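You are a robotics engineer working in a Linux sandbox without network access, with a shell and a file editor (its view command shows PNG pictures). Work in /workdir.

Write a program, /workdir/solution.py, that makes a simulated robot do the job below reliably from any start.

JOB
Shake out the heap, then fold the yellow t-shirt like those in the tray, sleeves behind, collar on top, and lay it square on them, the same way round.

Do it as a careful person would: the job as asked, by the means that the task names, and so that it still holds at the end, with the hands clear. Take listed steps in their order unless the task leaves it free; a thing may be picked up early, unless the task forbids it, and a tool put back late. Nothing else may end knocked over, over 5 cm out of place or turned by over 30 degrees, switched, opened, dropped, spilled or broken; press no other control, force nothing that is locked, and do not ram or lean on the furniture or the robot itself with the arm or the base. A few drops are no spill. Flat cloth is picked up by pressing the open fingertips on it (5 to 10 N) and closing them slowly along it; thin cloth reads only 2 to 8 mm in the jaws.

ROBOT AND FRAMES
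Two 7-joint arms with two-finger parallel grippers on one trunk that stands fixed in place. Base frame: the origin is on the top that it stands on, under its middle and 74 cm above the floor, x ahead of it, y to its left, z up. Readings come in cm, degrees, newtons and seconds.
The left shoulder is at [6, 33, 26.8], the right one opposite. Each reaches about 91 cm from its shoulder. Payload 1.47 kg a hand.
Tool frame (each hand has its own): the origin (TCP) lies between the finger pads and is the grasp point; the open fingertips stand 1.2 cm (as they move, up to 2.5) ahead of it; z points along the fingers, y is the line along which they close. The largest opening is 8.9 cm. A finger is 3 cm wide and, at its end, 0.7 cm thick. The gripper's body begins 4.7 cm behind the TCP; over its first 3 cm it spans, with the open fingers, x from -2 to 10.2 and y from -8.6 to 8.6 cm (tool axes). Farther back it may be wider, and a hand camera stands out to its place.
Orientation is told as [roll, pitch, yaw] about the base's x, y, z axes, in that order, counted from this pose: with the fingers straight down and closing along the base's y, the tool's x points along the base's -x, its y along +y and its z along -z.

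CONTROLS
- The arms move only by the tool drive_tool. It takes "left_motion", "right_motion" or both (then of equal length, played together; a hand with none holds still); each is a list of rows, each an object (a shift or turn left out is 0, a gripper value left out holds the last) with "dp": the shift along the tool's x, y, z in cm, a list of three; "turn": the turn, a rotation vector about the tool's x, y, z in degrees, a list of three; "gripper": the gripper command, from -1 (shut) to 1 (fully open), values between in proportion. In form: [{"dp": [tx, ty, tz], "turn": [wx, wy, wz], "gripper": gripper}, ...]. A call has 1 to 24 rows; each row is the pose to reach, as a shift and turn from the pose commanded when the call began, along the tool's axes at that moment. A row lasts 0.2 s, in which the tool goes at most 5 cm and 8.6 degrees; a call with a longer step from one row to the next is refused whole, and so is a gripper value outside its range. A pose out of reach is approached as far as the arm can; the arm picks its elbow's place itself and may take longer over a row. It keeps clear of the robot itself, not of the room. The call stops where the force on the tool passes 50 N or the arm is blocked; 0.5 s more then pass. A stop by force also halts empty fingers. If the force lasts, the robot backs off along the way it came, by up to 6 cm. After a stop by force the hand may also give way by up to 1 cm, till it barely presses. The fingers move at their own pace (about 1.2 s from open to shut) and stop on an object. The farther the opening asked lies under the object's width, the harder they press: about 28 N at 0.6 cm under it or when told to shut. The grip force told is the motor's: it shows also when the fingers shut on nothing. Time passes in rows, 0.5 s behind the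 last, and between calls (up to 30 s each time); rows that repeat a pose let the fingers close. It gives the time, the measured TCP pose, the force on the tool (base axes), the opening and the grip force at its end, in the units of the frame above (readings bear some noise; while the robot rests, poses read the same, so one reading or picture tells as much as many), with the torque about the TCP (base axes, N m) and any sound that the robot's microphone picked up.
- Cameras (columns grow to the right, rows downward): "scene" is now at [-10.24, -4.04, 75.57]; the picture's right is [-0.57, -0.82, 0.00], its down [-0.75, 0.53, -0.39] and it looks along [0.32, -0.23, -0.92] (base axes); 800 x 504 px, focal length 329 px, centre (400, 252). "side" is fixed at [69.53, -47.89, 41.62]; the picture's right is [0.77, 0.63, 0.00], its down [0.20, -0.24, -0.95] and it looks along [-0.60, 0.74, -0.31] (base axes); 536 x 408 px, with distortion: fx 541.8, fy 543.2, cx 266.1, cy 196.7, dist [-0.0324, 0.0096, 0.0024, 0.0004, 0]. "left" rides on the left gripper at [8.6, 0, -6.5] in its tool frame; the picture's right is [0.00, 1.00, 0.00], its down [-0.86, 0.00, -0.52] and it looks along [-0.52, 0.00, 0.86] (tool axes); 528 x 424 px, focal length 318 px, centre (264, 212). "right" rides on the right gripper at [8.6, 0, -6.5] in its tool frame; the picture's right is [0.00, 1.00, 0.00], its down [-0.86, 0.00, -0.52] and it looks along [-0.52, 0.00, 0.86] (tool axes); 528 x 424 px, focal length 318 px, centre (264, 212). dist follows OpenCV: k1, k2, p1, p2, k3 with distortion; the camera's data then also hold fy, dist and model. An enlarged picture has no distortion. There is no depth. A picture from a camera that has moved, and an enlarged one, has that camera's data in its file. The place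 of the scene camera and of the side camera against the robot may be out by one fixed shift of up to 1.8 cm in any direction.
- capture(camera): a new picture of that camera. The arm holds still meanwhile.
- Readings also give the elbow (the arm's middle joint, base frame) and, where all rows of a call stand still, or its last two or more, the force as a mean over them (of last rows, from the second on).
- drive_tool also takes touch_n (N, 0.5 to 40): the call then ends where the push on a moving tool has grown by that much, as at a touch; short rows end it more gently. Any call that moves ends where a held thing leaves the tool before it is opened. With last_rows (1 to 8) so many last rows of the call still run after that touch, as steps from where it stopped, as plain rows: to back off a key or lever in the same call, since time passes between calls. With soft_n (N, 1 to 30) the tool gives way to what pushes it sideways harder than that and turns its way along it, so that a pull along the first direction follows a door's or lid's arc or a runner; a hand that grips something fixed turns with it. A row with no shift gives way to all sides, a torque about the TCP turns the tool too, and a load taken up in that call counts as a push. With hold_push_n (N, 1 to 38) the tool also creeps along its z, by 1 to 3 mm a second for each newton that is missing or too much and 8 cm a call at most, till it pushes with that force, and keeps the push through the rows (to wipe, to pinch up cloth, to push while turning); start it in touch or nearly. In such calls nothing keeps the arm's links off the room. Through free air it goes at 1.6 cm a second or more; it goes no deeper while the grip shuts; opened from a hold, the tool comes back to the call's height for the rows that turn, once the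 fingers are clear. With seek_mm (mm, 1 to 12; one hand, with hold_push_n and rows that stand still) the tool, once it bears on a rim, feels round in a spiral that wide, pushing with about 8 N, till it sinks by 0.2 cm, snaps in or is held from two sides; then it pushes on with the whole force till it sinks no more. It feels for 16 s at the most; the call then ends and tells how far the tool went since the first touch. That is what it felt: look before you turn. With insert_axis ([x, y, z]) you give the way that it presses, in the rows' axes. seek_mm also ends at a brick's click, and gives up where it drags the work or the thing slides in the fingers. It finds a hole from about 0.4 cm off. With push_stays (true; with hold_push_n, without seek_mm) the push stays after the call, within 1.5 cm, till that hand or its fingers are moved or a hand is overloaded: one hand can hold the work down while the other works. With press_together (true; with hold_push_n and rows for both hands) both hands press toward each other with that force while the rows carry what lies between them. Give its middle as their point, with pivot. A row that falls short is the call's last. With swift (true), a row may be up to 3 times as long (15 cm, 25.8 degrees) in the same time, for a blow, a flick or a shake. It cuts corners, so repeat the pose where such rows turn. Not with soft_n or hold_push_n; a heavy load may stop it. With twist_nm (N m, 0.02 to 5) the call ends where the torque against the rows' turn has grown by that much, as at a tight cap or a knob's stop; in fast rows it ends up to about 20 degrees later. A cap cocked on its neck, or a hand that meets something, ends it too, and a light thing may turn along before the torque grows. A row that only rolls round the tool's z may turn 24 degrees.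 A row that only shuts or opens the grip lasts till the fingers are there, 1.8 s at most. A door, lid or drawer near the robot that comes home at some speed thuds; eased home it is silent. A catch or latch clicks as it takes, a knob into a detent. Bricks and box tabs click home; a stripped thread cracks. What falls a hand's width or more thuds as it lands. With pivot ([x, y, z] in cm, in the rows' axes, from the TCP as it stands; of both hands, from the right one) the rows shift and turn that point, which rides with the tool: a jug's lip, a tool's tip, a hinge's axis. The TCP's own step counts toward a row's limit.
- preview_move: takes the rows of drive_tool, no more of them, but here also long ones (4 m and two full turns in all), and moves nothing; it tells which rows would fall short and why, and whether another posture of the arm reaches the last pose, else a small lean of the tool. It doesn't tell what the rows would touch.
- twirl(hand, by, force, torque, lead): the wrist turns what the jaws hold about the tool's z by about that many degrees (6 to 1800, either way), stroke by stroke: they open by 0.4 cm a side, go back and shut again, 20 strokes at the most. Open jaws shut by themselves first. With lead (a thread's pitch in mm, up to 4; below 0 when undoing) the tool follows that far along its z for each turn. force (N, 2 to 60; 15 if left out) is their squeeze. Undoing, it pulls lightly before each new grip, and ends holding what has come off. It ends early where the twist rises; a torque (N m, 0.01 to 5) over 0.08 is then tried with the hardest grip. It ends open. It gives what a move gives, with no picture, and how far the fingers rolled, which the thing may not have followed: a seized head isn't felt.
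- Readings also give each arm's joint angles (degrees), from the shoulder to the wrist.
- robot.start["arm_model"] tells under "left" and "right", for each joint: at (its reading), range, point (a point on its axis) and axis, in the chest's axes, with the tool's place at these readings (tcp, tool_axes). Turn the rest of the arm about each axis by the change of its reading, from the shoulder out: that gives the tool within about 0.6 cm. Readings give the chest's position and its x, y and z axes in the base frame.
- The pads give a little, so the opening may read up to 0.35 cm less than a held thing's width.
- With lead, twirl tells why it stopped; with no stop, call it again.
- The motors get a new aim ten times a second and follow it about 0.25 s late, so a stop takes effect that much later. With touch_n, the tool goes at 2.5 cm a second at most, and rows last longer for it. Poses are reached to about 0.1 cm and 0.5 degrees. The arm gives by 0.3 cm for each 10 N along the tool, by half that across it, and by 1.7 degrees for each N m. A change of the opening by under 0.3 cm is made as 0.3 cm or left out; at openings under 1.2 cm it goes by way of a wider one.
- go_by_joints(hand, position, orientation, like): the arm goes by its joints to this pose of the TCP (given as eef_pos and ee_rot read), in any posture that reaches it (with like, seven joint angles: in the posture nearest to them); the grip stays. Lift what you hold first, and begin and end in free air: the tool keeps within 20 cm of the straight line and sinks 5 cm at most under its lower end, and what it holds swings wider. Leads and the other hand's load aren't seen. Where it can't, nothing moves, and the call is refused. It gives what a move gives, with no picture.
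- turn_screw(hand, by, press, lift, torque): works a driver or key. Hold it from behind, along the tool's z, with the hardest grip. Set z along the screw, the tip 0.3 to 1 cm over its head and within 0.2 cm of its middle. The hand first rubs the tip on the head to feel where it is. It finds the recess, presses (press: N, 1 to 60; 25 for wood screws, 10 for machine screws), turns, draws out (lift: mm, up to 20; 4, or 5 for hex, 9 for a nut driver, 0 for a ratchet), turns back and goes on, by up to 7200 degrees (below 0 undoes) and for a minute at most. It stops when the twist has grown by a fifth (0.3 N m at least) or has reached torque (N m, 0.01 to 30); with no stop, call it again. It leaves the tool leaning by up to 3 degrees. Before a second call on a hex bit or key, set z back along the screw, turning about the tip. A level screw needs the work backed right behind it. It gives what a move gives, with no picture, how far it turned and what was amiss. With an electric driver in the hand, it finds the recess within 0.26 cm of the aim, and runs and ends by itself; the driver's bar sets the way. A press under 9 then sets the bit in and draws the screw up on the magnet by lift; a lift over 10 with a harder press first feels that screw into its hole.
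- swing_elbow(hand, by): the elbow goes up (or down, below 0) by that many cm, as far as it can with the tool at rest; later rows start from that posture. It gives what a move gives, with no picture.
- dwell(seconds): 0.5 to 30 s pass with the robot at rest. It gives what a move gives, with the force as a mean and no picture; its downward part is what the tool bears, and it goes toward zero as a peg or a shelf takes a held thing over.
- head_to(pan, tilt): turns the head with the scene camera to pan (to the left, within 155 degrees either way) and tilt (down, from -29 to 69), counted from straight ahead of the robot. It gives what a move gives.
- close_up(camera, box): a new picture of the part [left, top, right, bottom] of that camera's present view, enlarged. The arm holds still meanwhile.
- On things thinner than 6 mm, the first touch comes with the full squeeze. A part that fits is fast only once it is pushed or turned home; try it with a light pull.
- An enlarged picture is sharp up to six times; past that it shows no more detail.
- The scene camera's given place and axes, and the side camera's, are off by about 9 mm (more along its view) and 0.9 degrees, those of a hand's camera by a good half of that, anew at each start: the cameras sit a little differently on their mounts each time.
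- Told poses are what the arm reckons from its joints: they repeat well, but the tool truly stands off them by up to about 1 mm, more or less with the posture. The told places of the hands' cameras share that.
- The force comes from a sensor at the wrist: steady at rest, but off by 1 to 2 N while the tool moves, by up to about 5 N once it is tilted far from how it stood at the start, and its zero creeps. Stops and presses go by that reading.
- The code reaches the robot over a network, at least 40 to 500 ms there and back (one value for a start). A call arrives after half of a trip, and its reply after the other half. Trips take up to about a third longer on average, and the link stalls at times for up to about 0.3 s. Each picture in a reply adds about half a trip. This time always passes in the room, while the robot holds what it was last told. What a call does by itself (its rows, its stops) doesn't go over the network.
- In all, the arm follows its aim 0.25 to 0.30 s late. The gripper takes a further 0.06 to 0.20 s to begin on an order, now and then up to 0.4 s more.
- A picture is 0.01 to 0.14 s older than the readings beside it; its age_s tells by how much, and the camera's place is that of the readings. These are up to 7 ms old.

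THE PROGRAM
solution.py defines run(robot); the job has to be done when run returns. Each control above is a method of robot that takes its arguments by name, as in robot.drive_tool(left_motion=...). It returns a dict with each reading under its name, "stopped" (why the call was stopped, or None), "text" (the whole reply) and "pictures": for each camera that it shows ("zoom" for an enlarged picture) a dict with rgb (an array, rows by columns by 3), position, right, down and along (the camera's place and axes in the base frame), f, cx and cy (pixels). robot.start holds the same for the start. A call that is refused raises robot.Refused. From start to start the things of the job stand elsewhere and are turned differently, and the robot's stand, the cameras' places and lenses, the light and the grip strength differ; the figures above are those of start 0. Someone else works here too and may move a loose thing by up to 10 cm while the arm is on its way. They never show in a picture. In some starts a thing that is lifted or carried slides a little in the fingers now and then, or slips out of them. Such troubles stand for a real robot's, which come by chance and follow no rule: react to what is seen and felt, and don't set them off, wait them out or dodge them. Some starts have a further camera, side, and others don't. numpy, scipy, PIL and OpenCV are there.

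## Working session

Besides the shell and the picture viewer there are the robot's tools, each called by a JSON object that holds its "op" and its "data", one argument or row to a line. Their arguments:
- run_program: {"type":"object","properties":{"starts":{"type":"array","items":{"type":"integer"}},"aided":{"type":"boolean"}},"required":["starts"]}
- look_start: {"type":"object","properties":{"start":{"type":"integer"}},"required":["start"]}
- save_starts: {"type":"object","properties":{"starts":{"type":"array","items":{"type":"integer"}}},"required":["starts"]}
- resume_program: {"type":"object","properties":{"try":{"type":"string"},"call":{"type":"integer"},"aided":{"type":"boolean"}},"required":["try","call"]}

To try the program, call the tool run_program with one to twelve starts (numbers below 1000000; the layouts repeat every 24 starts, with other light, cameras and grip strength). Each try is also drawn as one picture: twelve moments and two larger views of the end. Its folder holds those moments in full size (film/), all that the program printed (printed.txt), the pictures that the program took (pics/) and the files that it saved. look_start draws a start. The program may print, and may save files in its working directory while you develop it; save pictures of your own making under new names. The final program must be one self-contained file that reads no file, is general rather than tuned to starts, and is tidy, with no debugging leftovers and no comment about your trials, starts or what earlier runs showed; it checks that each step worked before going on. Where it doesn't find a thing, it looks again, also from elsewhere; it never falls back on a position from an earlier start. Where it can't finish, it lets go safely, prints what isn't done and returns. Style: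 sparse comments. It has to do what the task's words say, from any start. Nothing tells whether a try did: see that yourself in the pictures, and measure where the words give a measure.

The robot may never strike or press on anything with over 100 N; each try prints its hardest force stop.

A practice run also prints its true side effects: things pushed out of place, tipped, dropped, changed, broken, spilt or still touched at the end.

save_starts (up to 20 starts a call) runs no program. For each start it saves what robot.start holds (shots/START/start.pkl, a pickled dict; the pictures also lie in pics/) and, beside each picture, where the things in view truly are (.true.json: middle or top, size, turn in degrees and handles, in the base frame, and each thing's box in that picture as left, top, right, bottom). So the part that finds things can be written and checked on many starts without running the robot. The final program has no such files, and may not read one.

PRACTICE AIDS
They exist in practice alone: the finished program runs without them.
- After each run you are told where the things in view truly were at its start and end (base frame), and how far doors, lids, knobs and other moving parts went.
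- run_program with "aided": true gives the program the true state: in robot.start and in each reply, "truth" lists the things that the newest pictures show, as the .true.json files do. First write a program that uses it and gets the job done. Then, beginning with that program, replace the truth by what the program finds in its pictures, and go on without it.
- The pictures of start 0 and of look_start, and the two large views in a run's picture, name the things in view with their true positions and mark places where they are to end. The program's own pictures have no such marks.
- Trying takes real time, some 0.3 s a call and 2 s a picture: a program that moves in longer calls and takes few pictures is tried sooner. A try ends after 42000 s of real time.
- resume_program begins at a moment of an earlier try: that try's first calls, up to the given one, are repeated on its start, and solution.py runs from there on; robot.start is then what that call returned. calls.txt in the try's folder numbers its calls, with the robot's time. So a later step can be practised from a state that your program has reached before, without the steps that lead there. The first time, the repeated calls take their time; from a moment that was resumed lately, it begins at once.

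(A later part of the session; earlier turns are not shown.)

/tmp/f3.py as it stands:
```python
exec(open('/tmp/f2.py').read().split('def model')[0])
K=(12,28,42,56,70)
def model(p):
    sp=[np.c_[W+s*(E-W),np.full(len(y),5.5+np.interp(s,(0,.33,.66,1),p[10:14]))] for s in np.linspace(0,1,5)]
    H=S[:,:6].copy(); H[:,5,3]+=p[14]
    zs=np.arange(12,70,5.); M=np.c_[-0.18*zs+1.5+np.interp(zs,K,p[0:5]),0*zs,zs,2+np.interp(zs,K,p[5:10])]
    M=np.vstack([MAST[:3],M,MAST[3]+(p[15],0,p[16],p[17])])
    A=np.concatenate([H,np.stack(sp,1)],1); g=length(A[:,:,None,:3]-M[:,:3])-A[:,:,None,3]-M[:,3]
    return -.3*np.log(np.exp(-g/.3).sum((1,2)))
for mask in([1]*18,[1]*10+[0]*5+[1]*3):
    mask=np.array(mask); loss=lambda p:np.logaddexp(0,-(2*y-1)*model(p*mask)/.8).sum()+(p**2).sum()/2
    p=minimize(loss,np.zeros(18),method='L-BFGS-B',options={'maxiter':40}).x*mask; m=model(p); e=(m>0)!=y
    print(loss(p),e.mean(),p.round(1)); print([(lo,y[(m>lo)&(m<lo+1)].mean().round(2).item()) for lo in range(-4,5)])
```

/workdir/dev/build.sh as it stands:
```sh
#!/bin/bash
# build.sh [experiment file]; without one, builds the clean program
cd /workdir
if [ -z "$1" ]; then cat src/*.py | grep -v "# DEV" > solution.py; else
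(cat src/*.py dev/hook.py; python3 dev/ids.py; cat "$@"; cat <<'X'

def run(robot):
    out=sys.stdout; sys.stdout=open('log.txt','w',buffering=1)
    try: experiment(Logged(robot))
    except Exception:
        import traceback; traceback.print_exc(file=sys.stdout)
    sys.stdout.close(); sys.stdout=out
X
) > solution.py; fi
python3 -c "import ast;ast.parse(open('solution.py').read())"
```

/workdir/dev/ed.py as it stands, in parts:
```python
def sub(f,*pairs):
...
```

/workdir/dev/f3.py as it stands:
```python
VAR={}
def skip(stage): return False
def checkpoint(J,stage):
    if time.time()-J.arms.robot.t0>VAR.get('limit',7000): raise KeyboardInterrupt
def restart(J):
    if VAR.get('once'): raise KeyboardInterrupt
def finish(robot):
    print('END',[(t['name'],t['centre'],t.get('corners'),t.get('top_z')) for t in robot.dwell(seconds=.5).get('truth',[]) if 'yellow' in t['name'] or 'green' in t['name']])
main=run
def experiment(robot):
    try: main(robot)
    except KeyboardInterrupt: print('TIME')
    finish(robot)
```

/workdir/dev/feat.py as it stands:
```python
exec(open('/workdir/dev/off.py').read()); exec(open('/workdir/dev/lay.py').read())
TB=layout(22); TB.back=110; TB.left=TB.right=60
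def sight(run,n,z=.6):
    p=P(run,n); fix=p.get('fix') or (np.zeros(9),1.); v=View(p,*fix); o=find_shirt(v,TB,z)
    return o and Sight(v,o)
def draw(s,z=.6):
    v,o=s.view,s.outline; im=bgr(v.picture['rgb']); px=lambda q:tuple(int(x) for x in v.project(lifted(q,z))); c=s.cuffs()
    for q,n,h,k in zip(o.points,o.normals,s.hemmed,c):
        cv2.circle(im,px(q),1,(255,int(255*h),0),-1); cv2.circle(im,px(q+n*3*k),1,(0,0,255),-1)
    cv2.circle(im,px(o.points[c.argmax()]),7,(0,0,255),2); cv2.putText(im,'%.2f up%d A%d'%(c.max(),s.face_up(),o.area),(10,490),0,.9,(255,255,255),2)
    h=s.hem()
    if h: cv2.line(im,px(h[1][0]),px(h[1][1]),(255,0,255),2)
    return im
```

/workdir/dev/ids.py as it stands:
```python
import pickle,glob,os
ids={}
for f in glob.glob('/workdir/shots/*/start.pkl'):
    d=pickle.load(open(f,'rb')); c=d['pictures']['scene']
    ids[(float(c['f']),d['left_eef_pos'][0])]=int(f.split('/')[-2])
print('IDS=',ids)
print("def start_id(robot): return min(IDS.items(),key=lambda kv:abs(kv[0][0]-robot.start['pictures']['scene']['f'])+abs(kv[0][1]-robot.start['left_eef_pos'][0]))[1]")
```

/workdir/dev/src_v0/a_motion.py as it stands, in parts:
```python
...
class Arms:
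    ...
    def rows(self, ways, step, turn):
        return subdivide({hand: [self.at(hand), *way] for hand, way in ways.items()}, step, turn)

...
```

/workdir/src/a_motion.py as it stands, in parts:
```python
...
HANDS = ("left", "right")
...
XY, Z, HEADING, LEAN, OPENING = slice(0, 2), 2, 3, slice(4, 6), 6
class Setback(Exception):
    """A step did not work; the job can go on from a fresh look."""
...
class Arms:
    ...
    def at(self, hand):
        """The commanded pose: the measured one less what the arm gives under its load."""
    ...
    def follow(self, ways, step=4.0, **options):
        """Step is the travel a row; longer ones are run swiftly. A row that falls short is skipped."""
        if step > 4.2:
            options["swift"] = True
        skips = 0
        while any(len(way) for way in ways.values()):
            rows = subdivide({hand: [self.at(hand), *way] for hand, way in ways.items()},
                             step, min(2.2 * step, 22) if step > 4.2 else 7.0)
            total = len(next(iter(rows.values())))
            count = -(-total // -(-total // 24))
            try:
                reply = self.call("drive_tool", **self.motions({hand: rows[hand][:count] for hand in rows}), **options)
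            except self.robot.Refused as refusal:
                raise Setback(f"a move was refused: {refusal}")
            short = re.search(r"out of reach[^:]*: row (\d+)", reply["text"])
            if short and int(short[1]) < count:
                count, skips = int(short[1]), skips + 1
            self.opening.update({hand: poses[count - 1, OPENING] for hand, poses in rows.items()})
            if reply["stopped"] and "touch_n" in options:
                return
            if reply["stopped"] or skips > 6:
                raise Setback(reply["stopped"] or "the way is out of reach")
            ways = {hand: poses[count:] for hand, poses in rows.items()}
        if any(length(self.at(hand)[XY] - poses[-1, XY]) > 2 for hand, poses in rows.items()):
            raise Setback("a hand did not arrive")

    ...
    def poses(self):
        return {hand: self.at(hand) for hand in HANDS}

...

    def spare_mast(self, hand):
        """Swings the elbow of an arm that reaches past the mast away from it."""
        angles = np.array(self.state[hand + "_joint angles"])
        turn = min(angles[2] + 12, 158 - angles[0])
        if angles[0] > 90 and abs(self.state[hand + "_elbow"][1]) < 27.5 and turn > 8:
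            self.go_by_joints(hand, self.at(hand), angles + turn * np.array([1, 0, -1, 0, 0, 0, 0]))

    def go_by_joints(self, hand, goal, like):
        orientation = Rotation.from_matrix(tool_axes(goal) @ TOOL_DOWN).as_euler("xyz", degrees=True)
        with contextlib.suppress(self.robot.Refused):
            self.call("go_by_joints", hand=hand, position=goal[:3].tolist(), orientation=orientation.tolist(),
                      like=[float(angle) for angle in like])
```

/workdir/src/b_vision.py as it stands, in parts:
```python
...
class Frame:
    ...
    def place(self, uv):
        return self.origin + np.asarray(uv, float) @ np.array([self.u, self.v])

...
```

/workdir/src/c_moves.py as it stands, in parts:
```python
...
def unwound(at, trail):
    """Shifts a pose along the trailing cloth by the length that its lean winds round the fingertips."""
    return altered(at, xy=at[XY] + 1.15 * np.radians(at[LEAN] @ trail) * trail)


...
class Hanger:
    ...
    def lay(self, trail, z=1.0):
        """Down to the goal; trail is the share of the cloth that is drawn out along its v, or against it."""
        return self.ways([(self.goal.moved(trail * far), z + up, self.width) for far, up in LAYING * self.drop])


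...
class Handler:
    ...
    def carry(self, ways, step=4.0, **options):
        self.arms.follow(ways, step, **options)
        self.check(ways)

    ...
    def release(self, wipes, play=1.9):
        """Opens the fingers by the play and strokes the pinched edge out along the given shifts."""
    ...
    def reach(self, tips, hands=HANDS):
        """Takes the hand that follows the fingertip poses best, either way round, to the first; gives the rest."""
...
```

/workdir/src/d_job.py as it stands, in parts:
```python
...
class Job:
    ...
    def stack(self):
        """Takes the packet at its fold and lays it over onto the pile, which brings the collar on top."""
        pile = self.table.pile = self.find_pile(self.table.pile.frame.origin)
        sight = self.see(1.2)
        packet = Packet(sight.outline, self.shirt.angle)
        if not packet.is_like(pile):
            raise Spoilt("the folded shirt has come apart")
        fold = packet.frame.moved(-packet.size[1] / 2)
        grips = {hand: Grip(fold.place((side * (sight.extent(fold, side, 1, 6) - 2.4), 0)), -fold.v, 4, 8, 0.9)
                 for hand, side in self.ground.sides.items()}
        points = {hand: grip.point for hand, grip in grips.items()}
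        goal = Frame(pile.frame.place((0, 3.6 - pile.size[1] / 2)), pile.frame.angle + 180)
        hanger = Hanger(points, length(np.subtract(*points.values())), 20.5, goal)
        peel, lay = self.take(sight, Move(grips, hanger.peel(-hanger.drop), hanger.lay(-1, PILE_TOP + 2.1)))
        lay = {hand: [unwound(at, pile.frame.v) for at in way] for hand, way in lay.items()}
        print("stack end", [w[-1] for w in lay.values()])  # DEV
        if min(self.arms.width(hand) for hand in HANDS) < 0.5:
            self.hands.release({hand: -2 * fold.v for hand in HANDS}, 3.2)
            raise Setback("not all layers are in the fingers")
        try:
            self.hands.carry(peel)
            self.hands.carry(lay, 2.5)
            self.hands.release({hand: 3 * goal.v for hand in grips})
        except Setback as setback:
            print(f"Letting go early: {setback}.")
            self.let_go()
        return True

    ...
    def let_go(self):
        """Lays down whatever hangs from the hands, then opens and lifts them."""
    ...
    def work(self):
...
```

```bash
cd /workdir && cat dev/st.py; for r in 040 043 045; do python3 dev/st.py $r | head -16; done
```

```text
exec(open('/workdir/dev/feat.py').read())
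import re,ast
np.set_printoptions(precision=1,suppress=True,floatmode='fixed',sign=' ')
def nums(l): return [float(x) for x in re.findall(r'-?\d+\.?\d*(?:e-?\d+)?',l)]
def tip(f):
    A=Rotation.from_euler('xyz',f[3:6],degrees=True).as_matrix()@TOOL_DOWN; return np.array(f[:3])+tip_reach(f[9])*A[:,2],A
rows=[]
for pre in sys.argv[1:]:
  for d in sorted(glob.glob('/workdir/runs/'+pre+'*'),key=lambda x:int(x.split('start')[1])):
    if not os.path.exists(d+'/log.txt'): continue
    L=open(d+'/log.txt').read().split('\n'); r=os.path.basename(d)
    for i in [i for i,l in enumerate(L) if l.startswith('edges')]:
        j=max(k for k in range(i) if L[k].startswith('STAGE stack')); S=L[j:i+1]
        pile=[nums(l) for l in S if l.startswith('pile ')][0]; pk=[nums(l) for l in S if l.startswith('packet ')][0]
        PF=Frame(pile[:2],pile[2]); KF=Frame(pk[:2],pk[2]).moved(-pk[4]/2)
        calls=[];T=None
        for l in S:
            if l.startswith('#'): calls.append(dict(l=l,T=T))
            elif l.startswith('    ') and l[5] in 'lr' and l[6]==' ': calls[-1][l[5]+'h']=nums(l)
            elif l.startswith('     T'): T=ast.literal_eval(l[7:]); calls[-1]['T']=T
        mv=[c for c in calls if 'drive_tool' in c['l']]; k=[n for n,c in enumerate(mv) if 'hold_push' in c['l']][0]
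        two=[c for c in mv[k:] if 'lh' in c and 'rh' in c and c['lh'][9]<1.5]
        g,hang,laid=two[0],two[-2],two[-1]; before=mv[k-1]['T'] or g['T']
        def fr(c,near):
            a,b=tip(c['lh'])[0],tip(c['rh'])[0]; F=between(a[:2],b[:2])
            if abs(wrap(F.angle-near))>90: a,b=b,a; F=between(a[:2],b[:2])
            return F,a,b
        G,_,_=fr(g,KF.angle); H,a,b=fr(hang,PF.angle); E,ea,eb=fr(laid,PF.angle); e=nums(S[-1])
        n0=KF.local(before[1][:2])*(-1,1)
        print(r[:3],r[9:].rjust(3),'len %.1f'%pk[4],'neck0',n0,'G',KF.local(G.origin)*(-1,1),'%4.1f'%wrap(G.angle-KF.angle),'hang u %4.1f drop %4.1f dz %4.1f'%(H.local(hang['T'][1][:2])[0],(a[2]+b[2])/2-hang['T'][1][2],b[2]-a[2]),
          'E',PF.local(E.origin),'%4.1f'%wrap(E.angle-PF.angle),'laid',E.local(laid['T'][1][:2]),'end',PF.local(T[1][:2]),'edges',np.array(e[:4]),'skew %4.1f'%e[4],'w',g['lh'][9],g['rh'][9],'lean',*[int(np.degrees(np.arccos(-tip(g[h])[1][2,2]))) for h in('lh','rh')])
040 360 len 21.2 neck0 [-0.2 20.4] G [ 0.0  4.1] -0.4 hang u  0.3 drop 19.6 dz  0.1 E [ 0.0 -7.5]  0.1 laid [-0.9 18.9] end [-0.6 11.5] edges [-0.3  0.1 -0.5  0.9] skew  1.9 w 0.84 0.8 lean 8 12
040 363 len 21.7 neck0 [-1.2 21.1] G [ 0.0  4.1] -0.1 hang u -1.4 drop 19.8 dz -0.2 E [-0.1 -7.3]  0.4 laid [-0.7 18.0] end [-1.0 10.8] edges [-0.3 -1.1 -0.3  0.8] skew  2.8 w 0.79 0.79 lean 8 8
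040 366 len 21.6 neck0 [-0.0 20.6] G [-0.0  4.0]  1.0 hang u  0.0 drop 19.6 dz  0.0 E [ 0.0 -7.4]  0.4 laid [-0.4 18.0] end [-0.6 10.8] edges [ 0.8  0.4  0.1  0.7] skew  4.2 w 0.78 0.68 lean 8 29
040 367 len 22.1 neck0 [-0.6 20.2] G [ 0.0  4.0]  0.6 hang u -0.9 drop 18.8 dz -0.0 E [ 0.0 -7.5]  0.5 laid [-1.0 15.9] end [-1.0  8.6] edges [-0.5  0.5 -0.1 -1.2] skew  0.3 w 0.84 0.76 lean 8 29
040 371 len 21.9 neck0 [-0.0 20.0] G [ 0.1  4.0]  0.7 hang u -0.3 drop 18.7 dz  0.2 E [ 0.0 -7.5]  0.3 laid [-0.3 15.3] end [-0.5  8.2] edges [ 0.5  1.4 -0.4 -1.7] skew  2.1 w 0.84 0.76 lean 12 20
040 375 len 22.5 neck0 [-0.3 20.1] G [-0.0  4.0]  1.1 hang u -0.7 drop 19.4 dz -0.0 E [ 0.1 -7.5]  0.3 laid [-0.6 17.8] end [-0.6 10.5] edges [ 1.4 -0.3  1.1  0.5] skew  5.8 w 0.8 0.76 lean 8 29
040 376 len 22.9 neck0 [-0.7 20.4] G [-0.2  4.0]  0.6 hang u  0.0 drop 19.5 dz  0.1 E [-0.0 -7.4]  0.6 laid [  0.6  17.6] end [  0.5  10.7] edges [ 0.1 -0.2  1.3  0.4] skew  1.1 w 0.81 0.67 lean 12 19
040 378 len 22.8 neck0 [-1.0 20.8] G [-0.0  4.0] -0.2 hang u -1.6 drop 19.3 dz -0.2 E [-0.1 -7.5]  0.7 laid [-0.8 17.9] end [-1.0 10.7] edges [ 0.3 -0.1 -0.9  0.5] skew  0.9 w 0.81 0.76 lean 8 8
040 379 len 21.3 neck0 [  0.1  20.5] G [-0.1  4.0]  0.8 hang u -0.2 drop 19.5 dz  0.1 E [ 0.1 -7.4]  0.5 laid [  0.1  18.1] end [  0.0  10.8] edges [ 0.7  0.8  0.6  0.9] skew  1.8 w 0.79 0.73 lean 12 19
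043 432 len 21.8 neck0 [  0.8  20.5] G [ 0.0  4.1]  0.4 hang u -0.5 drop 19.1 dz  0.1 E [-0.0 -7.8] -1.6 laid [-1.2 17.1] end [-0.9  9.6] edges [ 0.9 -0.0  0.3 -0.0] skew  3.3 w 0.84 0.72 lean 12 12
043 433 len 22.1 neck0 [-0.8 19.1] G [ 0.1  3.9]  0.8 hang u -0.9 drop 17.8 dz  0.0 E [-0.0 -7.7] -1.2 laid [-2.0 15.5] end [-1.5  8.1] edges [ 0.2  1.4  0.6 -1.4] skew  2.6 w 0.86 0.7 lean 8 29
043 434 len 21.7 neck0 [-0.6 20.2] G [-0.1  4.0]  1.0 hang u -1.0 drop 19.2 dz -0.1 E [-0.2 -7.6] -1.0 laid [-2.7 16.8] end [-2.7  9.5] edges [ 0.6  1.4 -0.8  0.1] skew  4.7 w 0.81 0.73 lean 12 18
043 436 len 22.2 neck0 [  0.3  19.6] G [-0.1  4.2]  0.3 hang u  0.9 drop 18.1 dz -0.2 E [-0.1 -7.7] -0.9 laid [-1.1 16.2] end [-1.1  8.9] edges [ 0.5  1.6  0.7 -0.9] skew  6.5 w 0.88 0.81 lean 12 19
043 437 len 22.6 neck0 [-0.3 19.4] G [-0.1  4.0]  0.5 hang u -1.0 drop 18.1 dz  0.1 E [-0.0 -7.8] -0.8 laid [-1.6 15.9] end [-1.5  8.3] edges [-0.1  1.5 -0.1 -1.3] skew  2.1 w 0.88 0.81 lean 12 20
043 439 len 22.1 neck0 [-0.9 20.0] G [ 0.0  4.1]  0.1 hang u  0.8 drop 18.5 dz  0.2 E [ 0.0 -7.8] -1.6 laid [-1.6 17.7] end [-1.0 10.0] edges [-0.4  0.6 -0.4  0.3] skew  1.3 w 0.93 0.78 lean 8 8
043 440 len 21.8 neck0 [  0.2  20.7] G [-0.3  4.1]  0.5 hang u  0.2 drop 19.3 dz  0.1 E [-0.1 -7.8] -0.4 laid [-1.2 17.2] end [-1.4  9.6] edges [ 0.2  2.3 -0.1  0.1] skew  4.8 w 0.84 0.76 lean 11 18
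043 445 len 22.0 neck0 [-0.1 19.8] G [-0.2  4.1]  0.5 hang u -1.0 drop 17.8 dz -0.0 E [ 0.0 -7.8] -1.0 laid [-2.3 15.7] end [-1.8  8.4] edges [ 1.0  1.3 -0.5 -1.2] skew  4.6 w 0.86 0.83 lean 12 19
043 447 len 21.7 neck0 [  0.5  19.8] G [-0.0  4.0]  0.1 hang u -0.6 drop 18.4 dz -0.3 E [ 0.1 -7.9] -1.2 laid [-0.6 16.6] end [-0.4  9.2] edges [ 0.3  1.1  0.6 -0.7] skew  2.8 w 0.86 0.76 lean 8 29
043 451 len 21.6 neck0 [  0.5  19.8] G [-0.0  4.1]  0.4 hang u  0.9 drop 18.3 dz  0.0 E [ 0.0 -7.7] -1.7 laid [-0.0 17.1] end [ 0.5  9.7] edges [ 0.9  0.5  0.4 -0.3] skew  3.0 w 0.81 0.81 lean 12 12
043 453 len 22.3 neck0 [  0.1  20.5] G [ 0.0  4.1]  0.5 hang u  1.6 drop 19.5 dz  0.1 E [-0.2 -7.8] -1.1 laid [  1.1  18.2] end [  1.2  10.5] edges [ 0.6  0.4  1.4  0.3] skew  1.7 w 0.76 0.79 lean 11 12
043 455 len 21.7 neck0 [-0.5 19.6] G [-0.1  4.1]  1.0 hang u -1.1 drop 17.9 dz -0.0 E [-0.1 -7.8]  0.2 laid [-2.2 16.2] end [-2.4  9.0] edges [ 0.6  1.2 -0.4 -0.5] skew  6.1 w 1.05 0.76 lean 11 19
045 456 len 22.3 neck0 [-0.5 19.0] G [-0.1  4.2] -0.3 hang u  0.9 drop 16.9 dz  0.2 E [ 0.2 -3.4] -2.5 laid [  0.2  10.9] end [-24.0  -6.4] edges [ 18.7   8.3 -18.4  -6.2] skew 44.9 w 1.03 0.84 lean 8 8
045 457 len 21.9 neck0 [-0.2 20.3] G [ 0.5  4.0]  0.7 hang u  0.1 drop 19.4 dz  0.0 E [-0.1 -7.4] -3.7 laid [-0.9 16.6] end [ 0.1  9.2] edges [ 0.2  0.9 -0.8 -1.1] skew  3.5 w 0.88 0.84 lean 12 19
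045 458 len 21.6 neck0 [  0.5  19.5] G [-0.1  4.0] -0.2 hang u  1.1 drop 17.8 dz -0.0 E [-0.0 -7.1] -3.9 laid [  0.5  13.9] end [ 1.2  7.0] edges [ 0.4 -0.2  1.4 -1.6] skew -4.6 w 0.51 0.82 lean 11 12
045 464 len 21.8 neck0 [  0.1  20.4] G [-0.1  4.1]  1.0 hang u -0.0 drop 19.4 dz  0.0 E [-0.1 -7.3] -3.2 laid [-1.3 14.9] end [-0.6  7.9] edges [ 0.1  2.1 -0.8 -1.5] skew  0.9 w 1.04 0.79 lean 12 18
045 469 len 22.3 neck0 [  0.1  20.1] G [ 0.0  4.0]  0.7 hang u  1.6 drop 19.2 dz  0.2 E [-0.2 -7.0] -4.3 laid [  0.3  17.3] end [  1.5  10.9] edges [-0.1  0.1 -0.5 -0.1] skew  1.2 w 0.96 0.93 lean 12 19
045 471 len 21.4 neck0 [-0.2 19.6] G [ 0.4  4.1]  0.6 hang u -0.2 drop 19.0 dz  0.1 E [-0.0 -7.5] -3.2 laid [-0.9 15.8] end [-0.0  8.3] edges [-0.2  1.0 -0.7 -1.1] skew  4.1 w 0.89 0.78 lean 12 29
045 475 len 21.8 neck0 [-0.1 20.2] G [-0.0  4.1]  1.1 hang u  0.9 drop 19.2 dz -0.0 E [ 0.0 -7.3] -2.3 laid [-0.2 17.0] end [ 0.5  9.7] edges [-0.6 -0.0 -0.0  0.7] skew  1.0 w 0.88 0.75 lean 11 18
045 477 len 21.6 neck0 [  0.9  20.5] G [ 0.3  4.0]  0.4 hang u  1.0 drop 20.2 dz  0.0 E [ 0.0 -7.2] -3.1 laid [-0.1 18.1] end [  1.0  11.1] edges [ 0.0 -0.1  0.4  0.4] skew  1.9 w 0.77 0.67 lean 12 18
045 479 len 21.2 neck0 [-0.3 19.9] G [ 0.1  4.1]  0.1 hang u  0.8 drop 18.8 dz  0.0 E [ 0.1 -7.2] -2.7 laid [  0.2  16.6] end [ 1.2  9.1] edges [-0.2  0.6  1.0 -0.9] skew -0.4 w 1.04 0.8 lean 12 19Traceback (most recent call last):
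  File "/workdir/dev/st.py", line 29, in <module>
    n0=KF.local(before[1][:2])*(-1,1)
                ~~~~~~~~~^^^^
TypeError: 'NoneType' object is not subscriptable
```

```bash
cd /workdir && mkdir -p dev/src_x45 && cp src/*.py dev/src_x45/ && cp dev/src_v7/d_job.py src/d_job.py && cat dev/ed.py && cat dev/rs.py && cat dev/_rs.py | head -30 && sed -n 225,262p src/d_job.py && sed -n 332,356p src/d_job.py
```

```text
def sub(f,*pairs):
    p='/workdir/src/'+{'a':'a_motion','b':'b_vision','c':'c_moves','d':'d_job'}[f]+'.py'; s=open(p).read()
    for a,b in zip(pairs[::2],pairs[1::2]):
        if isinstance(a,tuple):
            i=s.index(a[0]); j=s.index(a[1],i+1); s=s[:i]+b+s[j:]
        else:
            assert s.count(a)==1,(s.count(a),a); s=s.replace(a,b)
    open(p,'w').write(s)
# rs.py run:call:stage ... -> dev/_rs.py, the state to resume from
exec(open('/workdir/dev/off.py').read())
import re
num=lambda s:[float(x) for x in re.findall(r'-?\d+\.?\d*',s)]
R=[]
for a in sys.argv[1:]:
    r,n,stage=a.split(':'); n=int(n); log=open(f'/workdir/runs/{r}/log.txt').read()
    k=max(k for k in pics(r) if k<=n); p=P(r,k); i=log.find('\n#%d '%(n+1)); pre=log[:i] if i>0 else log
    last=lambda w:num(re.findall(r'\n(?:%s) (.*)'%w,pre)[-1])
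    t=last('table'); t=t[1:] if len(t)==8 else t
    try: shirt=last('fit|flat|packet')[:3]
    except IndexError: shirt=None
    R.append(dict(run=r,n=n,stage=stage,f=float(p['f']),cor=p['fix'][0].tolist(),gains=p['fix'][1].tolist(),table=t[:4],place=t[4:],pile=last('pile'),shirt=shirt))
open('/workdir/dev/_rs.py','w').write('RS=%r\n'%R+'''
def experiment(robot):
    f=list(robot.start['pictures'].values())[0]['f']; r=min(RS,key=lambda r:abs(r['f']-f)); print('RESUME',r['run'],r['n'],VAR)
    robot.n=r['n']; robot.start=robot.dwell(seconds=.5); J=Job(robot); J.head.correction=np.array(r['cor']); J.head.gains=np.array(r['gains'])
    T=J.table=Table.__new__(Table); T.front,T.back,T.left,T.right=r['table']; p=T.pile=Packet.__new__(Packet); p.frame=Frame(r['pile'][:2],r['pile'][2]); p.size=np.array(r['pile'][3:5])
    J.behind=bool(p.frame.origin[0]<5); J.sighted={True,False}; J.ground=Ground(T,J.behind); J.spreading,J.folding=J.ground.folding_places()
    print("\\npile",p.frame.origin,p.frame.angle,p.size); print("table",*r['table'],"place",J.folding.origin,J.folding.angle)
    if r['shirt']: J.shirt=Frame(r['shirt'][:2],r['shirt'][2]); J.shaken=True
    def sk(stage):
        if stage.__name__==r['stage']: globals()['skip']=lambda s:False; return False
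        return True
    globals()['skip']=sk; J.survey=lambda:True; VAR['r']=r
    try: custom(J) if 'custom' in globals() else J.work()
    except KeyboardInterrupt: print('TIME')
    finish(robot)
''')
RS=[{'run': '030_start36', 'n': 123, 'stage': 'fold_sides', 'f': 714.8, 'cor': [0.1617364860610956, 0.30813994901063124, 0.27923547594639075, 0.0007857261631002311, -0.608067423827854, 0.7194434893209998, -0.6983029532818147, 0.304359691073262, -0.4119309644798823], 'gains': [0.9921907782554626, 0.9967344403266907, 1.011272668838501], 'table': [46.5, 84.5, 44.0, 42.0], 'place': [-24.0, 6.0, 186.0], 'pile': [-16.3, -24.0, 95.9262559675926, 18.8, 22.8], 'shirt': [-23.0, 5.7, 185.42368424180387]}, {'run': '030_start15', 'n': 120, 'stage': 'fold_sides', 'f': 751.2, 'cor': [-0.5715669736853888, 0.2589921174673331, -0.4329923570848453, -0.20402825512482384, 0.43452989981497475, 0.13687327861774076, -0.10503988562534994, -0.6180700964680824, -0.30041474121502115], 'gains': [0.9789624214172363, 1.0025752782821655, 1.019285798072815], 'table': [46.0, 84.0, 44.0, 41.5], 'place': [-24.0, 7.5, 180.0], 'pile': [-28.4, -22.9, 89.25039896363792, 19.0, 22.9], 'shirt': [-23.1, 7.3, 179.17009871319078]}]

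def experiment(robot):
    f=list(robot.start['pictures'].values())[0]['f']; r=min(RS,key=lambda r:abs(r['f']-f)); print('RESUME',r['run'],r['n'],VAR)
    robot.n=r['n']; robot.start=robot.dwell(seconds=.5); J=Job(robot); J.head.correction=np.array(r['cor']); J.head.gains=np.array(r['gains'])
    T=J.table=Table.__new__(Table); T.front,T.back,T.left,T.right=r['table']; p=T.pile=Packet.__new__(Packet); p.frame=Frame(r['pile'][:2],r['pile'][2]); p.size=np.array(r['pile'][3:5])
    J.behind=bool(p.frame.origin[0]<5); J.sighted={True,False}; J.ground=Ground(T,J.behind); J.spreading,J.folding=J.ground.folding_places()
    print("\npile",p.frame.origin,p.frame.angle,p.size); print("table",*r['table'],"place",J.folding.origin,J.folding.angle)
    if r['shirt']: J.shirt=Frame(r['shirt'][:2],r['shirt'][2]); J.shaken=True
    def sk(stage):
        if stage.__name__==r['stage']: globals()['skip']=lambda s:False; return False
        return True
    globals()['skip']=sk; J.survey=lambda:True; VAR['r']=r
    try: custom(J) if 'custom' in globals() else J.work()
    except KeyboardInterrupt: print('TIME')
    finish(robot)

    def follow_shirt(self, sight):
        """Refits the shirt's frame to those of its edges that are not folded in."""
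        model = [BODY[np.abs(BODY[:, 0]) < self.crease() - 1]]
        model += [BODY[side * BODY[:, 0] > 15] for side in (-1, 1) if sight.extent(self.shirt, side, 15, 22) > 14]
        self.shirt = sight.fit(self.shirt, np.vstack(model), 3.0)
        misfit = sight.misfit(self.shirt, model[0])
        print("fit", self.shirt.origin, self.shirt.angle, misfit.mean(), misfit.max(), np.array([[sight.extent(self.shirt, s, *b) for b in ((0, 5), (10, 20), (24, 32), (32, 44))] for s in (-1, 1)]).round(1).tolist())  # DEV
        if misfit.mean() > 1.0:
            raise Spoilt("the shirt has lost its shape")

    def side_grips(self, sight, side):
        """Grips on the sleeve and beside the hem, as far as these still lie out."""
        shirt, grips = self.shirt, []
        u, v = sight.outermost(shirt, side, *SLEEVE_ZONE)
        if u > self.crease() + 3:
            edge, normal = sight.edge_near(shirt.place((side * u, np.clip(v - 2, 31, 33.5) if u > 16.4 else v)))
            grips.append(Grip(edge, normal + 0.5 * side * shirt.u, 1.6))
        u = sight.extent(shirt, side, 2.5, 4.5)
        if grips and u > self.crease() + 4:
            grips.append(Grip(shirt.place((side * u, 3.5)), side * shirt.u, 1.9))
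        return grips

    def fold_side(self, sight, side, grips):
        """Folds with both hands if they reach, else with the nearer one, the sleeve first."""
        def arcs(shirt, points, raised=0.7):
            ways = {}
            for hand, point in points.items():
                u, v = shirt.local(point)
                end = shirt.place((side * (2 * crease + (0.4 if v > 20 else -1.6) - raised / 10) - u, v))
                ways[hand] = fold_arc(point, end, 2.5 if v > 20 else 1.9, raised)
            return ways

        def move(hands):
            held = dict(zip(hands, grips))
            if not draw:
                return Move(held, arcs(shirt, {hand: grip.point for hand, grip in held.items()}))
            ways = {hand: drawing(grip.point, draw * side * shirt.u + along * shirt.v) for hand, grip in held.items()}
    def stack(self):
        """Takes the packet at its fold and lays it over onto the pile, which brings the collar on top."""
        pile = self.table.pile = self.find_pile(self.table.pile.frame.origin)
        sight = self.see(1.2)
        packet = Packet(sight.outline, self.shirt.angle)
        if not packet.is_like(pile):
            raise Spoilt("the folded shirt has come apart")
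        fold = packet.frame.moved(-packet.size[1] / 2)
        grips = {hand: Grip(fold.place((side * (sight.extent(fold, side, 1, 6) - 2.4), 0)), -fold.v, 4, 8, 0.9)
                 for hand, side in self.ground.sides.items()}
        points = {hand: grip.point for hand, grip in grips.items()}
        goal = Frame(pile.frame.place((0, 4 - pile.size[1] / 2)), pile.frame.angle + 180)
        hanger = Hanger(points, length(np.subtract(*points.values())), 20.5, goal)
        peel, lay = self.take(sight, Move(grips, hanger.peel(-hanger.drop), hanger.lay(-1, PILE_TOP + 2.1)))
        print("stack end", [w[-1] for w in lay.values()])  # DEV
        if min(self.arms.width(hand) for hand in HANDS) < 0.5:
            self.hands.release({hand: -2 * fold.v for hand in HANDS}, 3.2)
            raise Setback("not all layers are in the fingers")
        self.hands.carry(peel)
        self.hands.carry(lay, 2.5)
        self.hands.release({hand: 3 * goal.v for hand in grips})
        return True

    def pat_down(self):
        pile = self.table.pile
```

```bash
cd /workdir && python3 - <<'X'
exec(open('dev/ed.py').read())
sub('a',
'''        """Step is the travel a row; longer ones are run swiftly. A row that falls short is skipped."""''',
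'''        """Step is the travel a row; longer ones are run swiftly. A row that falls short is skipped."""''',
'''            short = re.search(r"out of reach[^:]*: row (\\d+)", reply["text"])
''','''            stopped = reply["stopped"]
            blocked = re.search(r"row (\\d+) \\((\\w+) hand\\).*robot's body", stopped or "")
            if blocked and self.spare_mast(blocked[2], 12):
                count, skips, stopped = int(blocked[1]) - 1, skips + 3, None
            short = re.search(r"out of reach[^:]*: row (\\d+)", reply["text"])
''',
'''            self.opening.update({hand: poses[count - 1, OPENING] for hand, poses in rows.items()})
            if reply["stopped"] and "touch_n" in options:
                return
            if reply["stopped"] or skips > 6:
                raise Setback(reply["stopped"] or "the way is out of reach")
''','''            self.opening.update({hand: poses[max(count - 1, 0), OPENING] for hand, poses in rows.items()})
            if stopped and "touch_n" in options:
                return
            if stopped or skips > 6:
                raise Setback(stopped or "the way is out of reach")
''',
('    def spare_mast(self, hand):','    def go_by_joints'),
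'''    def spare_mast(self, hand, least=0):
        """Swings the elbow of an arm that reaches past the mast away from it; tells whether there was need."""
        angles = np.array(self.state[hand + "_joint angles"])
        turn = min(max(angles[2] + 12, least), 162 - angles[0])
        near = angles[0] > 90 and abs(self.state[hand + "_elbow"][1]) < 27.5 and turn > 8
        if near:
            self.go_by_joints(hand, self.at(hand), angles + turn * np.array([1, 0, -1, 0, 0, 0, 0]))
        return near

''')
s=open('src/a_motion.py').read().replace('162 - angles[0]','158 - angles[0]'); open('src/a_motion.py','w').write(s)
sub('d','pile.frame.place((0, 4 - pile.size[1] / 2))','pile.frame.place((0, 4.1 - pile.size[1] / 2))',
'''        print("stack end",''','''        lay = {hand: [unwound(at, pile.frame.v) for at in way] for hand, way in lay.items()}
        print("stack end",''',
'''        self.hands.carry(peel)
        self.hands.carry(lay, 2.5)
        self.hands.release({hand: 3 * goal.v for hand in grips})
        return True
''','''        try:
            self.hands.carry(peel)
            self.hands.carry(lay, 2.5)
            self.hands.release({hand: 3 * goal.v for hand in grips})
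        except Setback as setback:
            print(f"Letting go early: {setback}.")
            self.let_go()
        return True
''')
X
python3 dev/rs.py 045_start456:195:pat_down && cat > dev/_v.py <<'X'
VAR.update(limit=6500,once=1)
def custom(J):
    A=J.arms; A.opening={h:0.0 for h in HANDS}
    end={'right':np.array([-26.4,-31.,8.9,342.5,0,-9,0]),'left':np.array([-40.4,-24.9,8.8,-197.5,0,18,0])}
    print(A.poses())
    print('spare',A.spare_mast('left',12))
    try:
        A.follow({h:[end[h]] for h in HANDS},2.5)
        J.hands.release({h:-3*J.table.pile.frame.v for h in HANDS})
    except Setback as e: print('SETBACK',e)
    J.work()
X
dev/build.sh dev/f3.py dev/_rs.py dev/_v.py
```

```text
(no output)
```

{"op": "resume_program", "data": {
  "try": "045_start456",
  "call": 195,
  "aided": true
}}

```text
start 456: the program ran to its end; ended at 267 s after 0 calls; force stops 0; side effects: kid tee is still touched; picture: runs/046_start456/film.png
truly, at the start (base frame, cm): yellow t-shirt middle [9.1, -15.7, 3.2], its own corners (two of the hem, then the upper outer ends) [[9.5, -23.6, 0.1], [8.6, -16.4, 0.1], [18.9, -10.8, 0.1], [1.4, -21.2, 0.1]], the middle of its top edge [11.3, -7.3, 0.5], 20% lying open
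truly, at the end (base frame, cm): yellow t-shirt middle [-30.9, -21.0, 7.9], its own corners (two of the hem, then the upper outer ends) [[-32.5, -12.6, 4.8], [-26.5, -14.9, 5.0], [-28.2, -21.3, 6.4], [-33.3, -23.6, 7.1]], the middle of its top edge [-28.0, -13.8, 4.9], 17% lying open; folded green t-shirt middle [-31.0, -20.8, 3.6], turned -18.0 degrees; folded blue t-shirt middle [-31.6, -21.0, 1.5], turned -21.0 degrees; clothes tray middle [-31.4, -21.0, 1.3], turned -110.0 degrees
```

```bash
cd /workdir && ls runs/046_start456 && cat runs/046_start456/log.txt | cut -c1-300 | head -60; cat runs/046_start456/printed.txt | head -20
```

```text
calls.txt
film
film.png
log.txt
printed.txt
solution.py
Traceback (most recent call last):
  File "solution.py", line 1646, in run
    try: experiment(Logged(robot))
         ~~~~~~~~~~^^^^^^^^^^^^^^^
  File "solution.py", line 1619, in experiment
    f=list(robot.start['pictures'].values())[0]['f']; r=min(RS,key=lambda r:abs(r['f']-f)); print('RESUME',r['run'],r['n'],VAR)
      ~~~~~~~~~~~~~~~~~~~~~~~~~~~~~~~~~~~~~~^^^
IndexError: list index out of range
```

```bash
cd /workdir && sed -i "s/f=list(robot.start\['pictures'\].values())\[0\]\['f'\]; r=min(RS,key=lambda r:abs(r\['f'\]-f));/r=RS[0];/" dev/_rs.py && grep -n "r=RS" dev/_rs.py | cut -c1-100 && dev/build.sh dev/f3.py dev/_rs.py dev/_v.py
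```

```text
4:    r=RS[0]; print('RESUME',r['run'],r['n'],VAR)
```

{"op": "resume_program", "data": {
  "try": "045_start456",
  "call": 195,
  "aided": true
}}

```text
start 456: the program ran to its end; ended at 308 s after 27 calls; force stops 0; side effects: none; picture: runs/047_start456/film.png
truly, at the start (base frame, cm): yellow t-shirt middle [9.1, -15.7, 3.2], its own corners (two of the hem, then the upper outer ends) [[9.5, -23.6, 0.1], [8.6, -16.4, 0.1], [18.9, -10.8, 0.1], [1.4, -21.2, 0.1]], the middle of its top edge [11.3, -7.3, 0.5], 20% lying open
truly, at the end (base frame, cm): yellow t-shirt middle [-32.1, -23.8, 6.0], its own corners (two of the hem, then the upper outer ends) [[-33.1, -13.0, 5.1], [-26.6, -14.8, 5.3], [-28.9, -22.2, 5.9], [-34.1, -25.3, 5.8]], the middle of its top edge [-28.8, -13.4, 5.0], 26% lying open; folded green t-shirt middle [-31.0, -20.8, 3.6], turned -18.0 degrees; folded blue t-shirt middle [-31.6, -21.0, 1.5], turned -21.0 degrees; clothes tray middle [-31.4, -21.0, 1.3], turned -110.0 degrees
```

```bash
cd /workdir && cat runs/047_start456/log.txt | cut -c1-260 | head -90
```

```text
RESUME 045_start456 195 {'limit': 6500, 'once': 1}
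#196 dwell [] {'seconds': 0.5} T23 t 268.1  
     ! stops so far: 1

pile [-31.1 -20.7] 72.45098627815212 [19. 23.]
table 41.0 89.0 42.0 43.0 place [-27.  15.] 192.0
{'left': array([ -39.2,  -20.8,   13.3, -197.3,   -6.5,   16.2,    0. ]), 'right': array([-25.1, -27.1,  13.4, 342.4,   0.1, -15.4,   0. ])}
#197 go_by_joints [] {'hand': 'left'} T65 t 269.8  
     l [-39.29, -20.78, 13.31] [-13.5, -11.2, -17.3] [1.6, -0.9, -0.1] 0.89 15.1 [143  48 -14  66  -6  59 -61]
     ! stops so far: 1
spare True
#198 drive_tool [3] {} T99 t 271.0  
     l [-40.36, -24.89, 8.97] [-17.1, -5.5, -17.3] [1.4, 0.0, 0.2] 0.89 14.5 [140  56 -14  62  -1  50 -65]
     r [-26.42, -31.02, 8.95] [-8.7, -2.6, 162.5] [-1.2, 1.1, 1.0] 0.77 18.6 [ 164  -14   17  157   -8   37 -154]
     ! stops so far: 1
     T [[[-32.9, -12.9, 5.1], [-26.6, -15.0, 5.2], [-28.6, -22.3, 6.5], [-33.9, -25.0, 5.8]], [-28.4, -13.4, 5.2], 0.22, 9.4]
#199 preview_move [5] {} T101 t None  every row is in reach
#200 drive_tool [7] {} T151 t 273.8  
     l [-41.3, -27.29, 20.18] [-26.6, -9.1, -17.6] [0.0, 0.4, 0.1] 2.81 0.0 [142  50 -17  57  -7  53 -64]
     r [-27.26, -33.87, 19.95] [-8.3, -2.7, 162.4] [0.3, -0.1, -0.5] 2.64 0.0 [ 162  -27   23  146    2   60 -160]
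     ! stops so far: 1
     T [[[-33.1, -12.9, 5.2], [-26.7, -15.1, 5.3], [-28.9, -22.3, 6.4], [-34.1, -25.3, 6.0]], [-28.7, -13.4, 5.3], 0.25, 8.7]
STAGE <lambda>
STAGE pat_down
#201 drive_tool [12] {'swift': True} T155 t 277.4  
     l [-20.03, 27.02, 33.94] [-0.1, 0.1, 13.2] [0.2, -0.3, -0.1] 3.07 0.0 [151 -42  11 134   7  88  -8]
     r [-20.03, -26.97, 33.98] [0.0, 0.3, -12.8] [0.2, -0.2, -0.2] 2.95 0.1 [117 -51  29 132  23  94 -29]
     ! stops so far: 1
#202 go_by_joints [] {'hand': 'right'} T156 t 279.0  
     r [-20.01, -27.0, 33.99] [0.1, -0.2, -13.1] [0.1, 0.0, -0.3] 2.95 0.0 [162 -41   4 134   2  88  -2]
     ! stops so far: 1
#203 preview_move [8] {} T157 t None  every row is in reach
#204 drive_tool [12] {'swift': True} T160 t 282.0  
     r [-30.94, -19.79, 18.67] [0.0, -0.2, -107.4] [0.1, 0.0, -0.4] 4.97 0.0 [126 -14  33 136   9  56  80]
     ! stops so far: 1
#205 drive_tool [2] {} T162 t 283.2  
     r [-30.78, -19.74, 12.16] [0.0, -0.1, -107.3] [0.3, -0.2, -0.4] 4.97 0.1 [124  -7  36 142   6  44  83]
     ! stops so far: 1
#206 drive_tool [2] {'touch_n': 3} T208 t 285.8 stopped in row 2 (right hand): the force on the tool changed by as much as was asked; the commanded pose now lies on the row's line, as far along as the tool got 
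     r [-30.88, -19.68, 8.14] [-0.1, -0.1, -107.8] [0.0, -0.3, 1.9] 4.97 0.6 [123   0  37 144   0  36  88]
     ! stops so far: 1
     ! stopped in row 2 (right hand): the force on the tool changed by as much as was asked; the commanded pose now lies on the row's line, as far along as the tool got
     T [[[-33.1, -13.0, 5.2], [-26.7, -14.7, 5.2], [-28.9, -22.2, 5.3], [-34.1, -25.2, 6.1]], [-28.7, -13.3, 5.0], 0.25, 8.4]
#207 drive_tool [3] {} T230 t 287.2  
     r [-30.65, -19.9, 16.17] [-0.1, 0.4, -107.3] [0.1, -0.6, -0.5] 4.97 0.1 [123 -13  37 140   9  51  80]
     ! stops so far: 1
     T [[[-33.1, -13.0, 5.1], [-26.6, -14.7, 5.3], [-28.9, -22.2, 5.9], [-34.1, -25.3, 6.1]], [-28.7, -13.3, 5.1], 0.26, 8.4]
#208 preview_move [8] {} T230 t None  every row is in reach
#209 drive_tool [6] {'swift': True} T232 t 289.0  
     r [-37.81, -26.88, 18.67] [-0.2, 0.0, -107.7] [0.1, -0.3, -0.2] 4.97 0.1 [125  -4  47 127   3  56  97]
     ! stops so far: 1
#210 drive_tool [2] {} T234 t 290.0  
     r [-37.77, -27.1, 12.1] [0.2, -0.1, -107.7] [0.7, -0.3, -0.6] 4.97 0.1 [125   5  48 132  -5  45 104]
     ! stops so far: 1
#211 drive_tool [2] {'touch_n': 3} T278 t 292.6 stopped in row 2 (right hand): the force on the tool changed by as much as was asked; the commanded pose now lies on the row's line, as far along as the tool got 
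     r [-37.89, -26.9, 8.21] [0.0, -0.1, -107.7] [-0.1, -0.2, 1.6] 4.97 0.6 [129  11  43 133 -12  39 109]
     ! stops so far: 1
     ! stopped in row 2 (right hand): the force on the tool changed by as much as was asked; the commanded pose now lies on the row's line, as far along as the tool got
     T [[[-33.1, -13.0, 5.1], [-26.6, -14.7, 5.3], [-28.9, -22.2, 5.9], [-34.1, -25.2, 5.3]], [-28.8, -13.4, 5.1], 0.26, 8.0]
#212 drive_tool [2] {} T298 t 293.6  
     r [-37.67, -26.96, 16.08] [-0.1, -0.1, -107.3] [0.1, -0.2, -0.1] 4.97 0.1 [125  -1  47 130   1  51  98]
     ! stops so far: 1
     T [[[-33.1, -13.0, 5.1], [-26.6, -14.7, 5.2], [-28.9, -22.2, 5.9], [-34.1, -25.3, 5.7]], [-28.8, -13.4, 5.0], 0.26, 8.1]
#213 preview_move [8] {} T300 t None  every row is in reach
#214 drive_tool [6] {'swift': True} T305 t 295.5  
     r [-29.37, -29.73, 18.77] [0.1, -0.1, -107.8] [0.1, -0.3, -0.4] 4.97 0.0 [133 -25  39 143  18  59  87]
     ! stops so far: 1
#215 drive_tool [2] {} T306 t 296.4  
     r [-29.11, -29.67, 12.13] [0.2, 0.4, -107.3] [0.1, -0.1, -0.5] 4.97 0.0 [130 -18  45 149  17  45  89]
     ! stops so far: 1
#216 drive_tool [2] {'touch_n': 3} T348 t 299.1 stopped in row 2 (right hand): the force on the tool changed by as much as was asked; the commanded pose now lies on the row's line, as far along as the tool got 
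     r [-29.35, -29.69, 7.9] [0.2, -0.2, -107.3] [0.6, -0.4, 2.3] 4.99 0.9 [126  -9  50 151  12  35  93]
     ! stops so far: 1
     ! stopped in row 2 (right hand): the force on the tool changed by as much as was asked; the commanded pose now lies on the row's line, as far along as the tool got
     T [[[-33.1, -13.0, 5.2], [-26.6, -14.8, 5.3], [-28.9, -22.2, 5.9], [-34.1, -25.3, 5.7]], [-28.7, -13.5, 5.0], 0.26, 7.8]
#217 drive_tool [3] {} T369 t 300.3  
     r [-29.1, -29.72, 16.19] [-0.5, -0.1, -107.8] [0.1, -0.1, -0.4] 4.97 0.0 [130 -24  43 146  21  54  86]
     ! stops so far: 1
     T [[[-33.1, -13.0, 5.1], [-26.6, -14.8, 5.3], [-28.9, -22.2, 5.9], [-34.1, -25.3, 5.8]], [-28.8, -13.4, 5.0], 0.26, 8.0]
#218 drive_tool [6] {'swift': True} T371 t 302.1  
     r [-19.99, -27.06, 34.05] [0.1, 0.0, -12.8] [0.0, -0.3, -0.4] 2.95 0.1 [153 -42   9 133   6  88  -8]
     ! stops so far: 1
STAGE inspect
#219 head_to [] {'pan': -155.0, 'tilt': 69.0} T375 t 306.8  
     ! stops so far: 1
#220 capture [] {'camera': 'scene'} T376 t None  
#221 close_up [] {'camera': 'scene', 'box': [209, 219, 453, 373]} T377 t None  
SEE
edges [-0.3  0.8  0.  -2.6] -0.2857027173886024 [18.8 21.2] 0.9013957789094661
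Starting over: the shirt does not lie square on the pile.
```

```bash
cd /workdir; (timeout 500 python3 dev/mock.py | tail -5 | cut -c1-200); dev/build.sh; awk 'length>120' solution.py | wc -l; wc -l solution.py; grep -n "DEV\|checkpoint\|skip(" solution.py | head; python3 -m pyflakes solution.py 2>&1 | head; mkdir -p dev/src_v8 && cp src/*.py dev/src_v8/
```

```text
STAGE inspect
edges [ 0.33 -0.24  0.26 -0.29] 0.10854588728686565 [19.41 22.07] 0.9445926225064397
packet [-28.15 -20.14] 85.89427967437645 [19.41 22.07] 0.9445926225064397 0.23982380139335469
The shirt is folded and lies on the pile.
3.905956983566284
0
1546 solution.py
python3.13: No module named pyflakes
```

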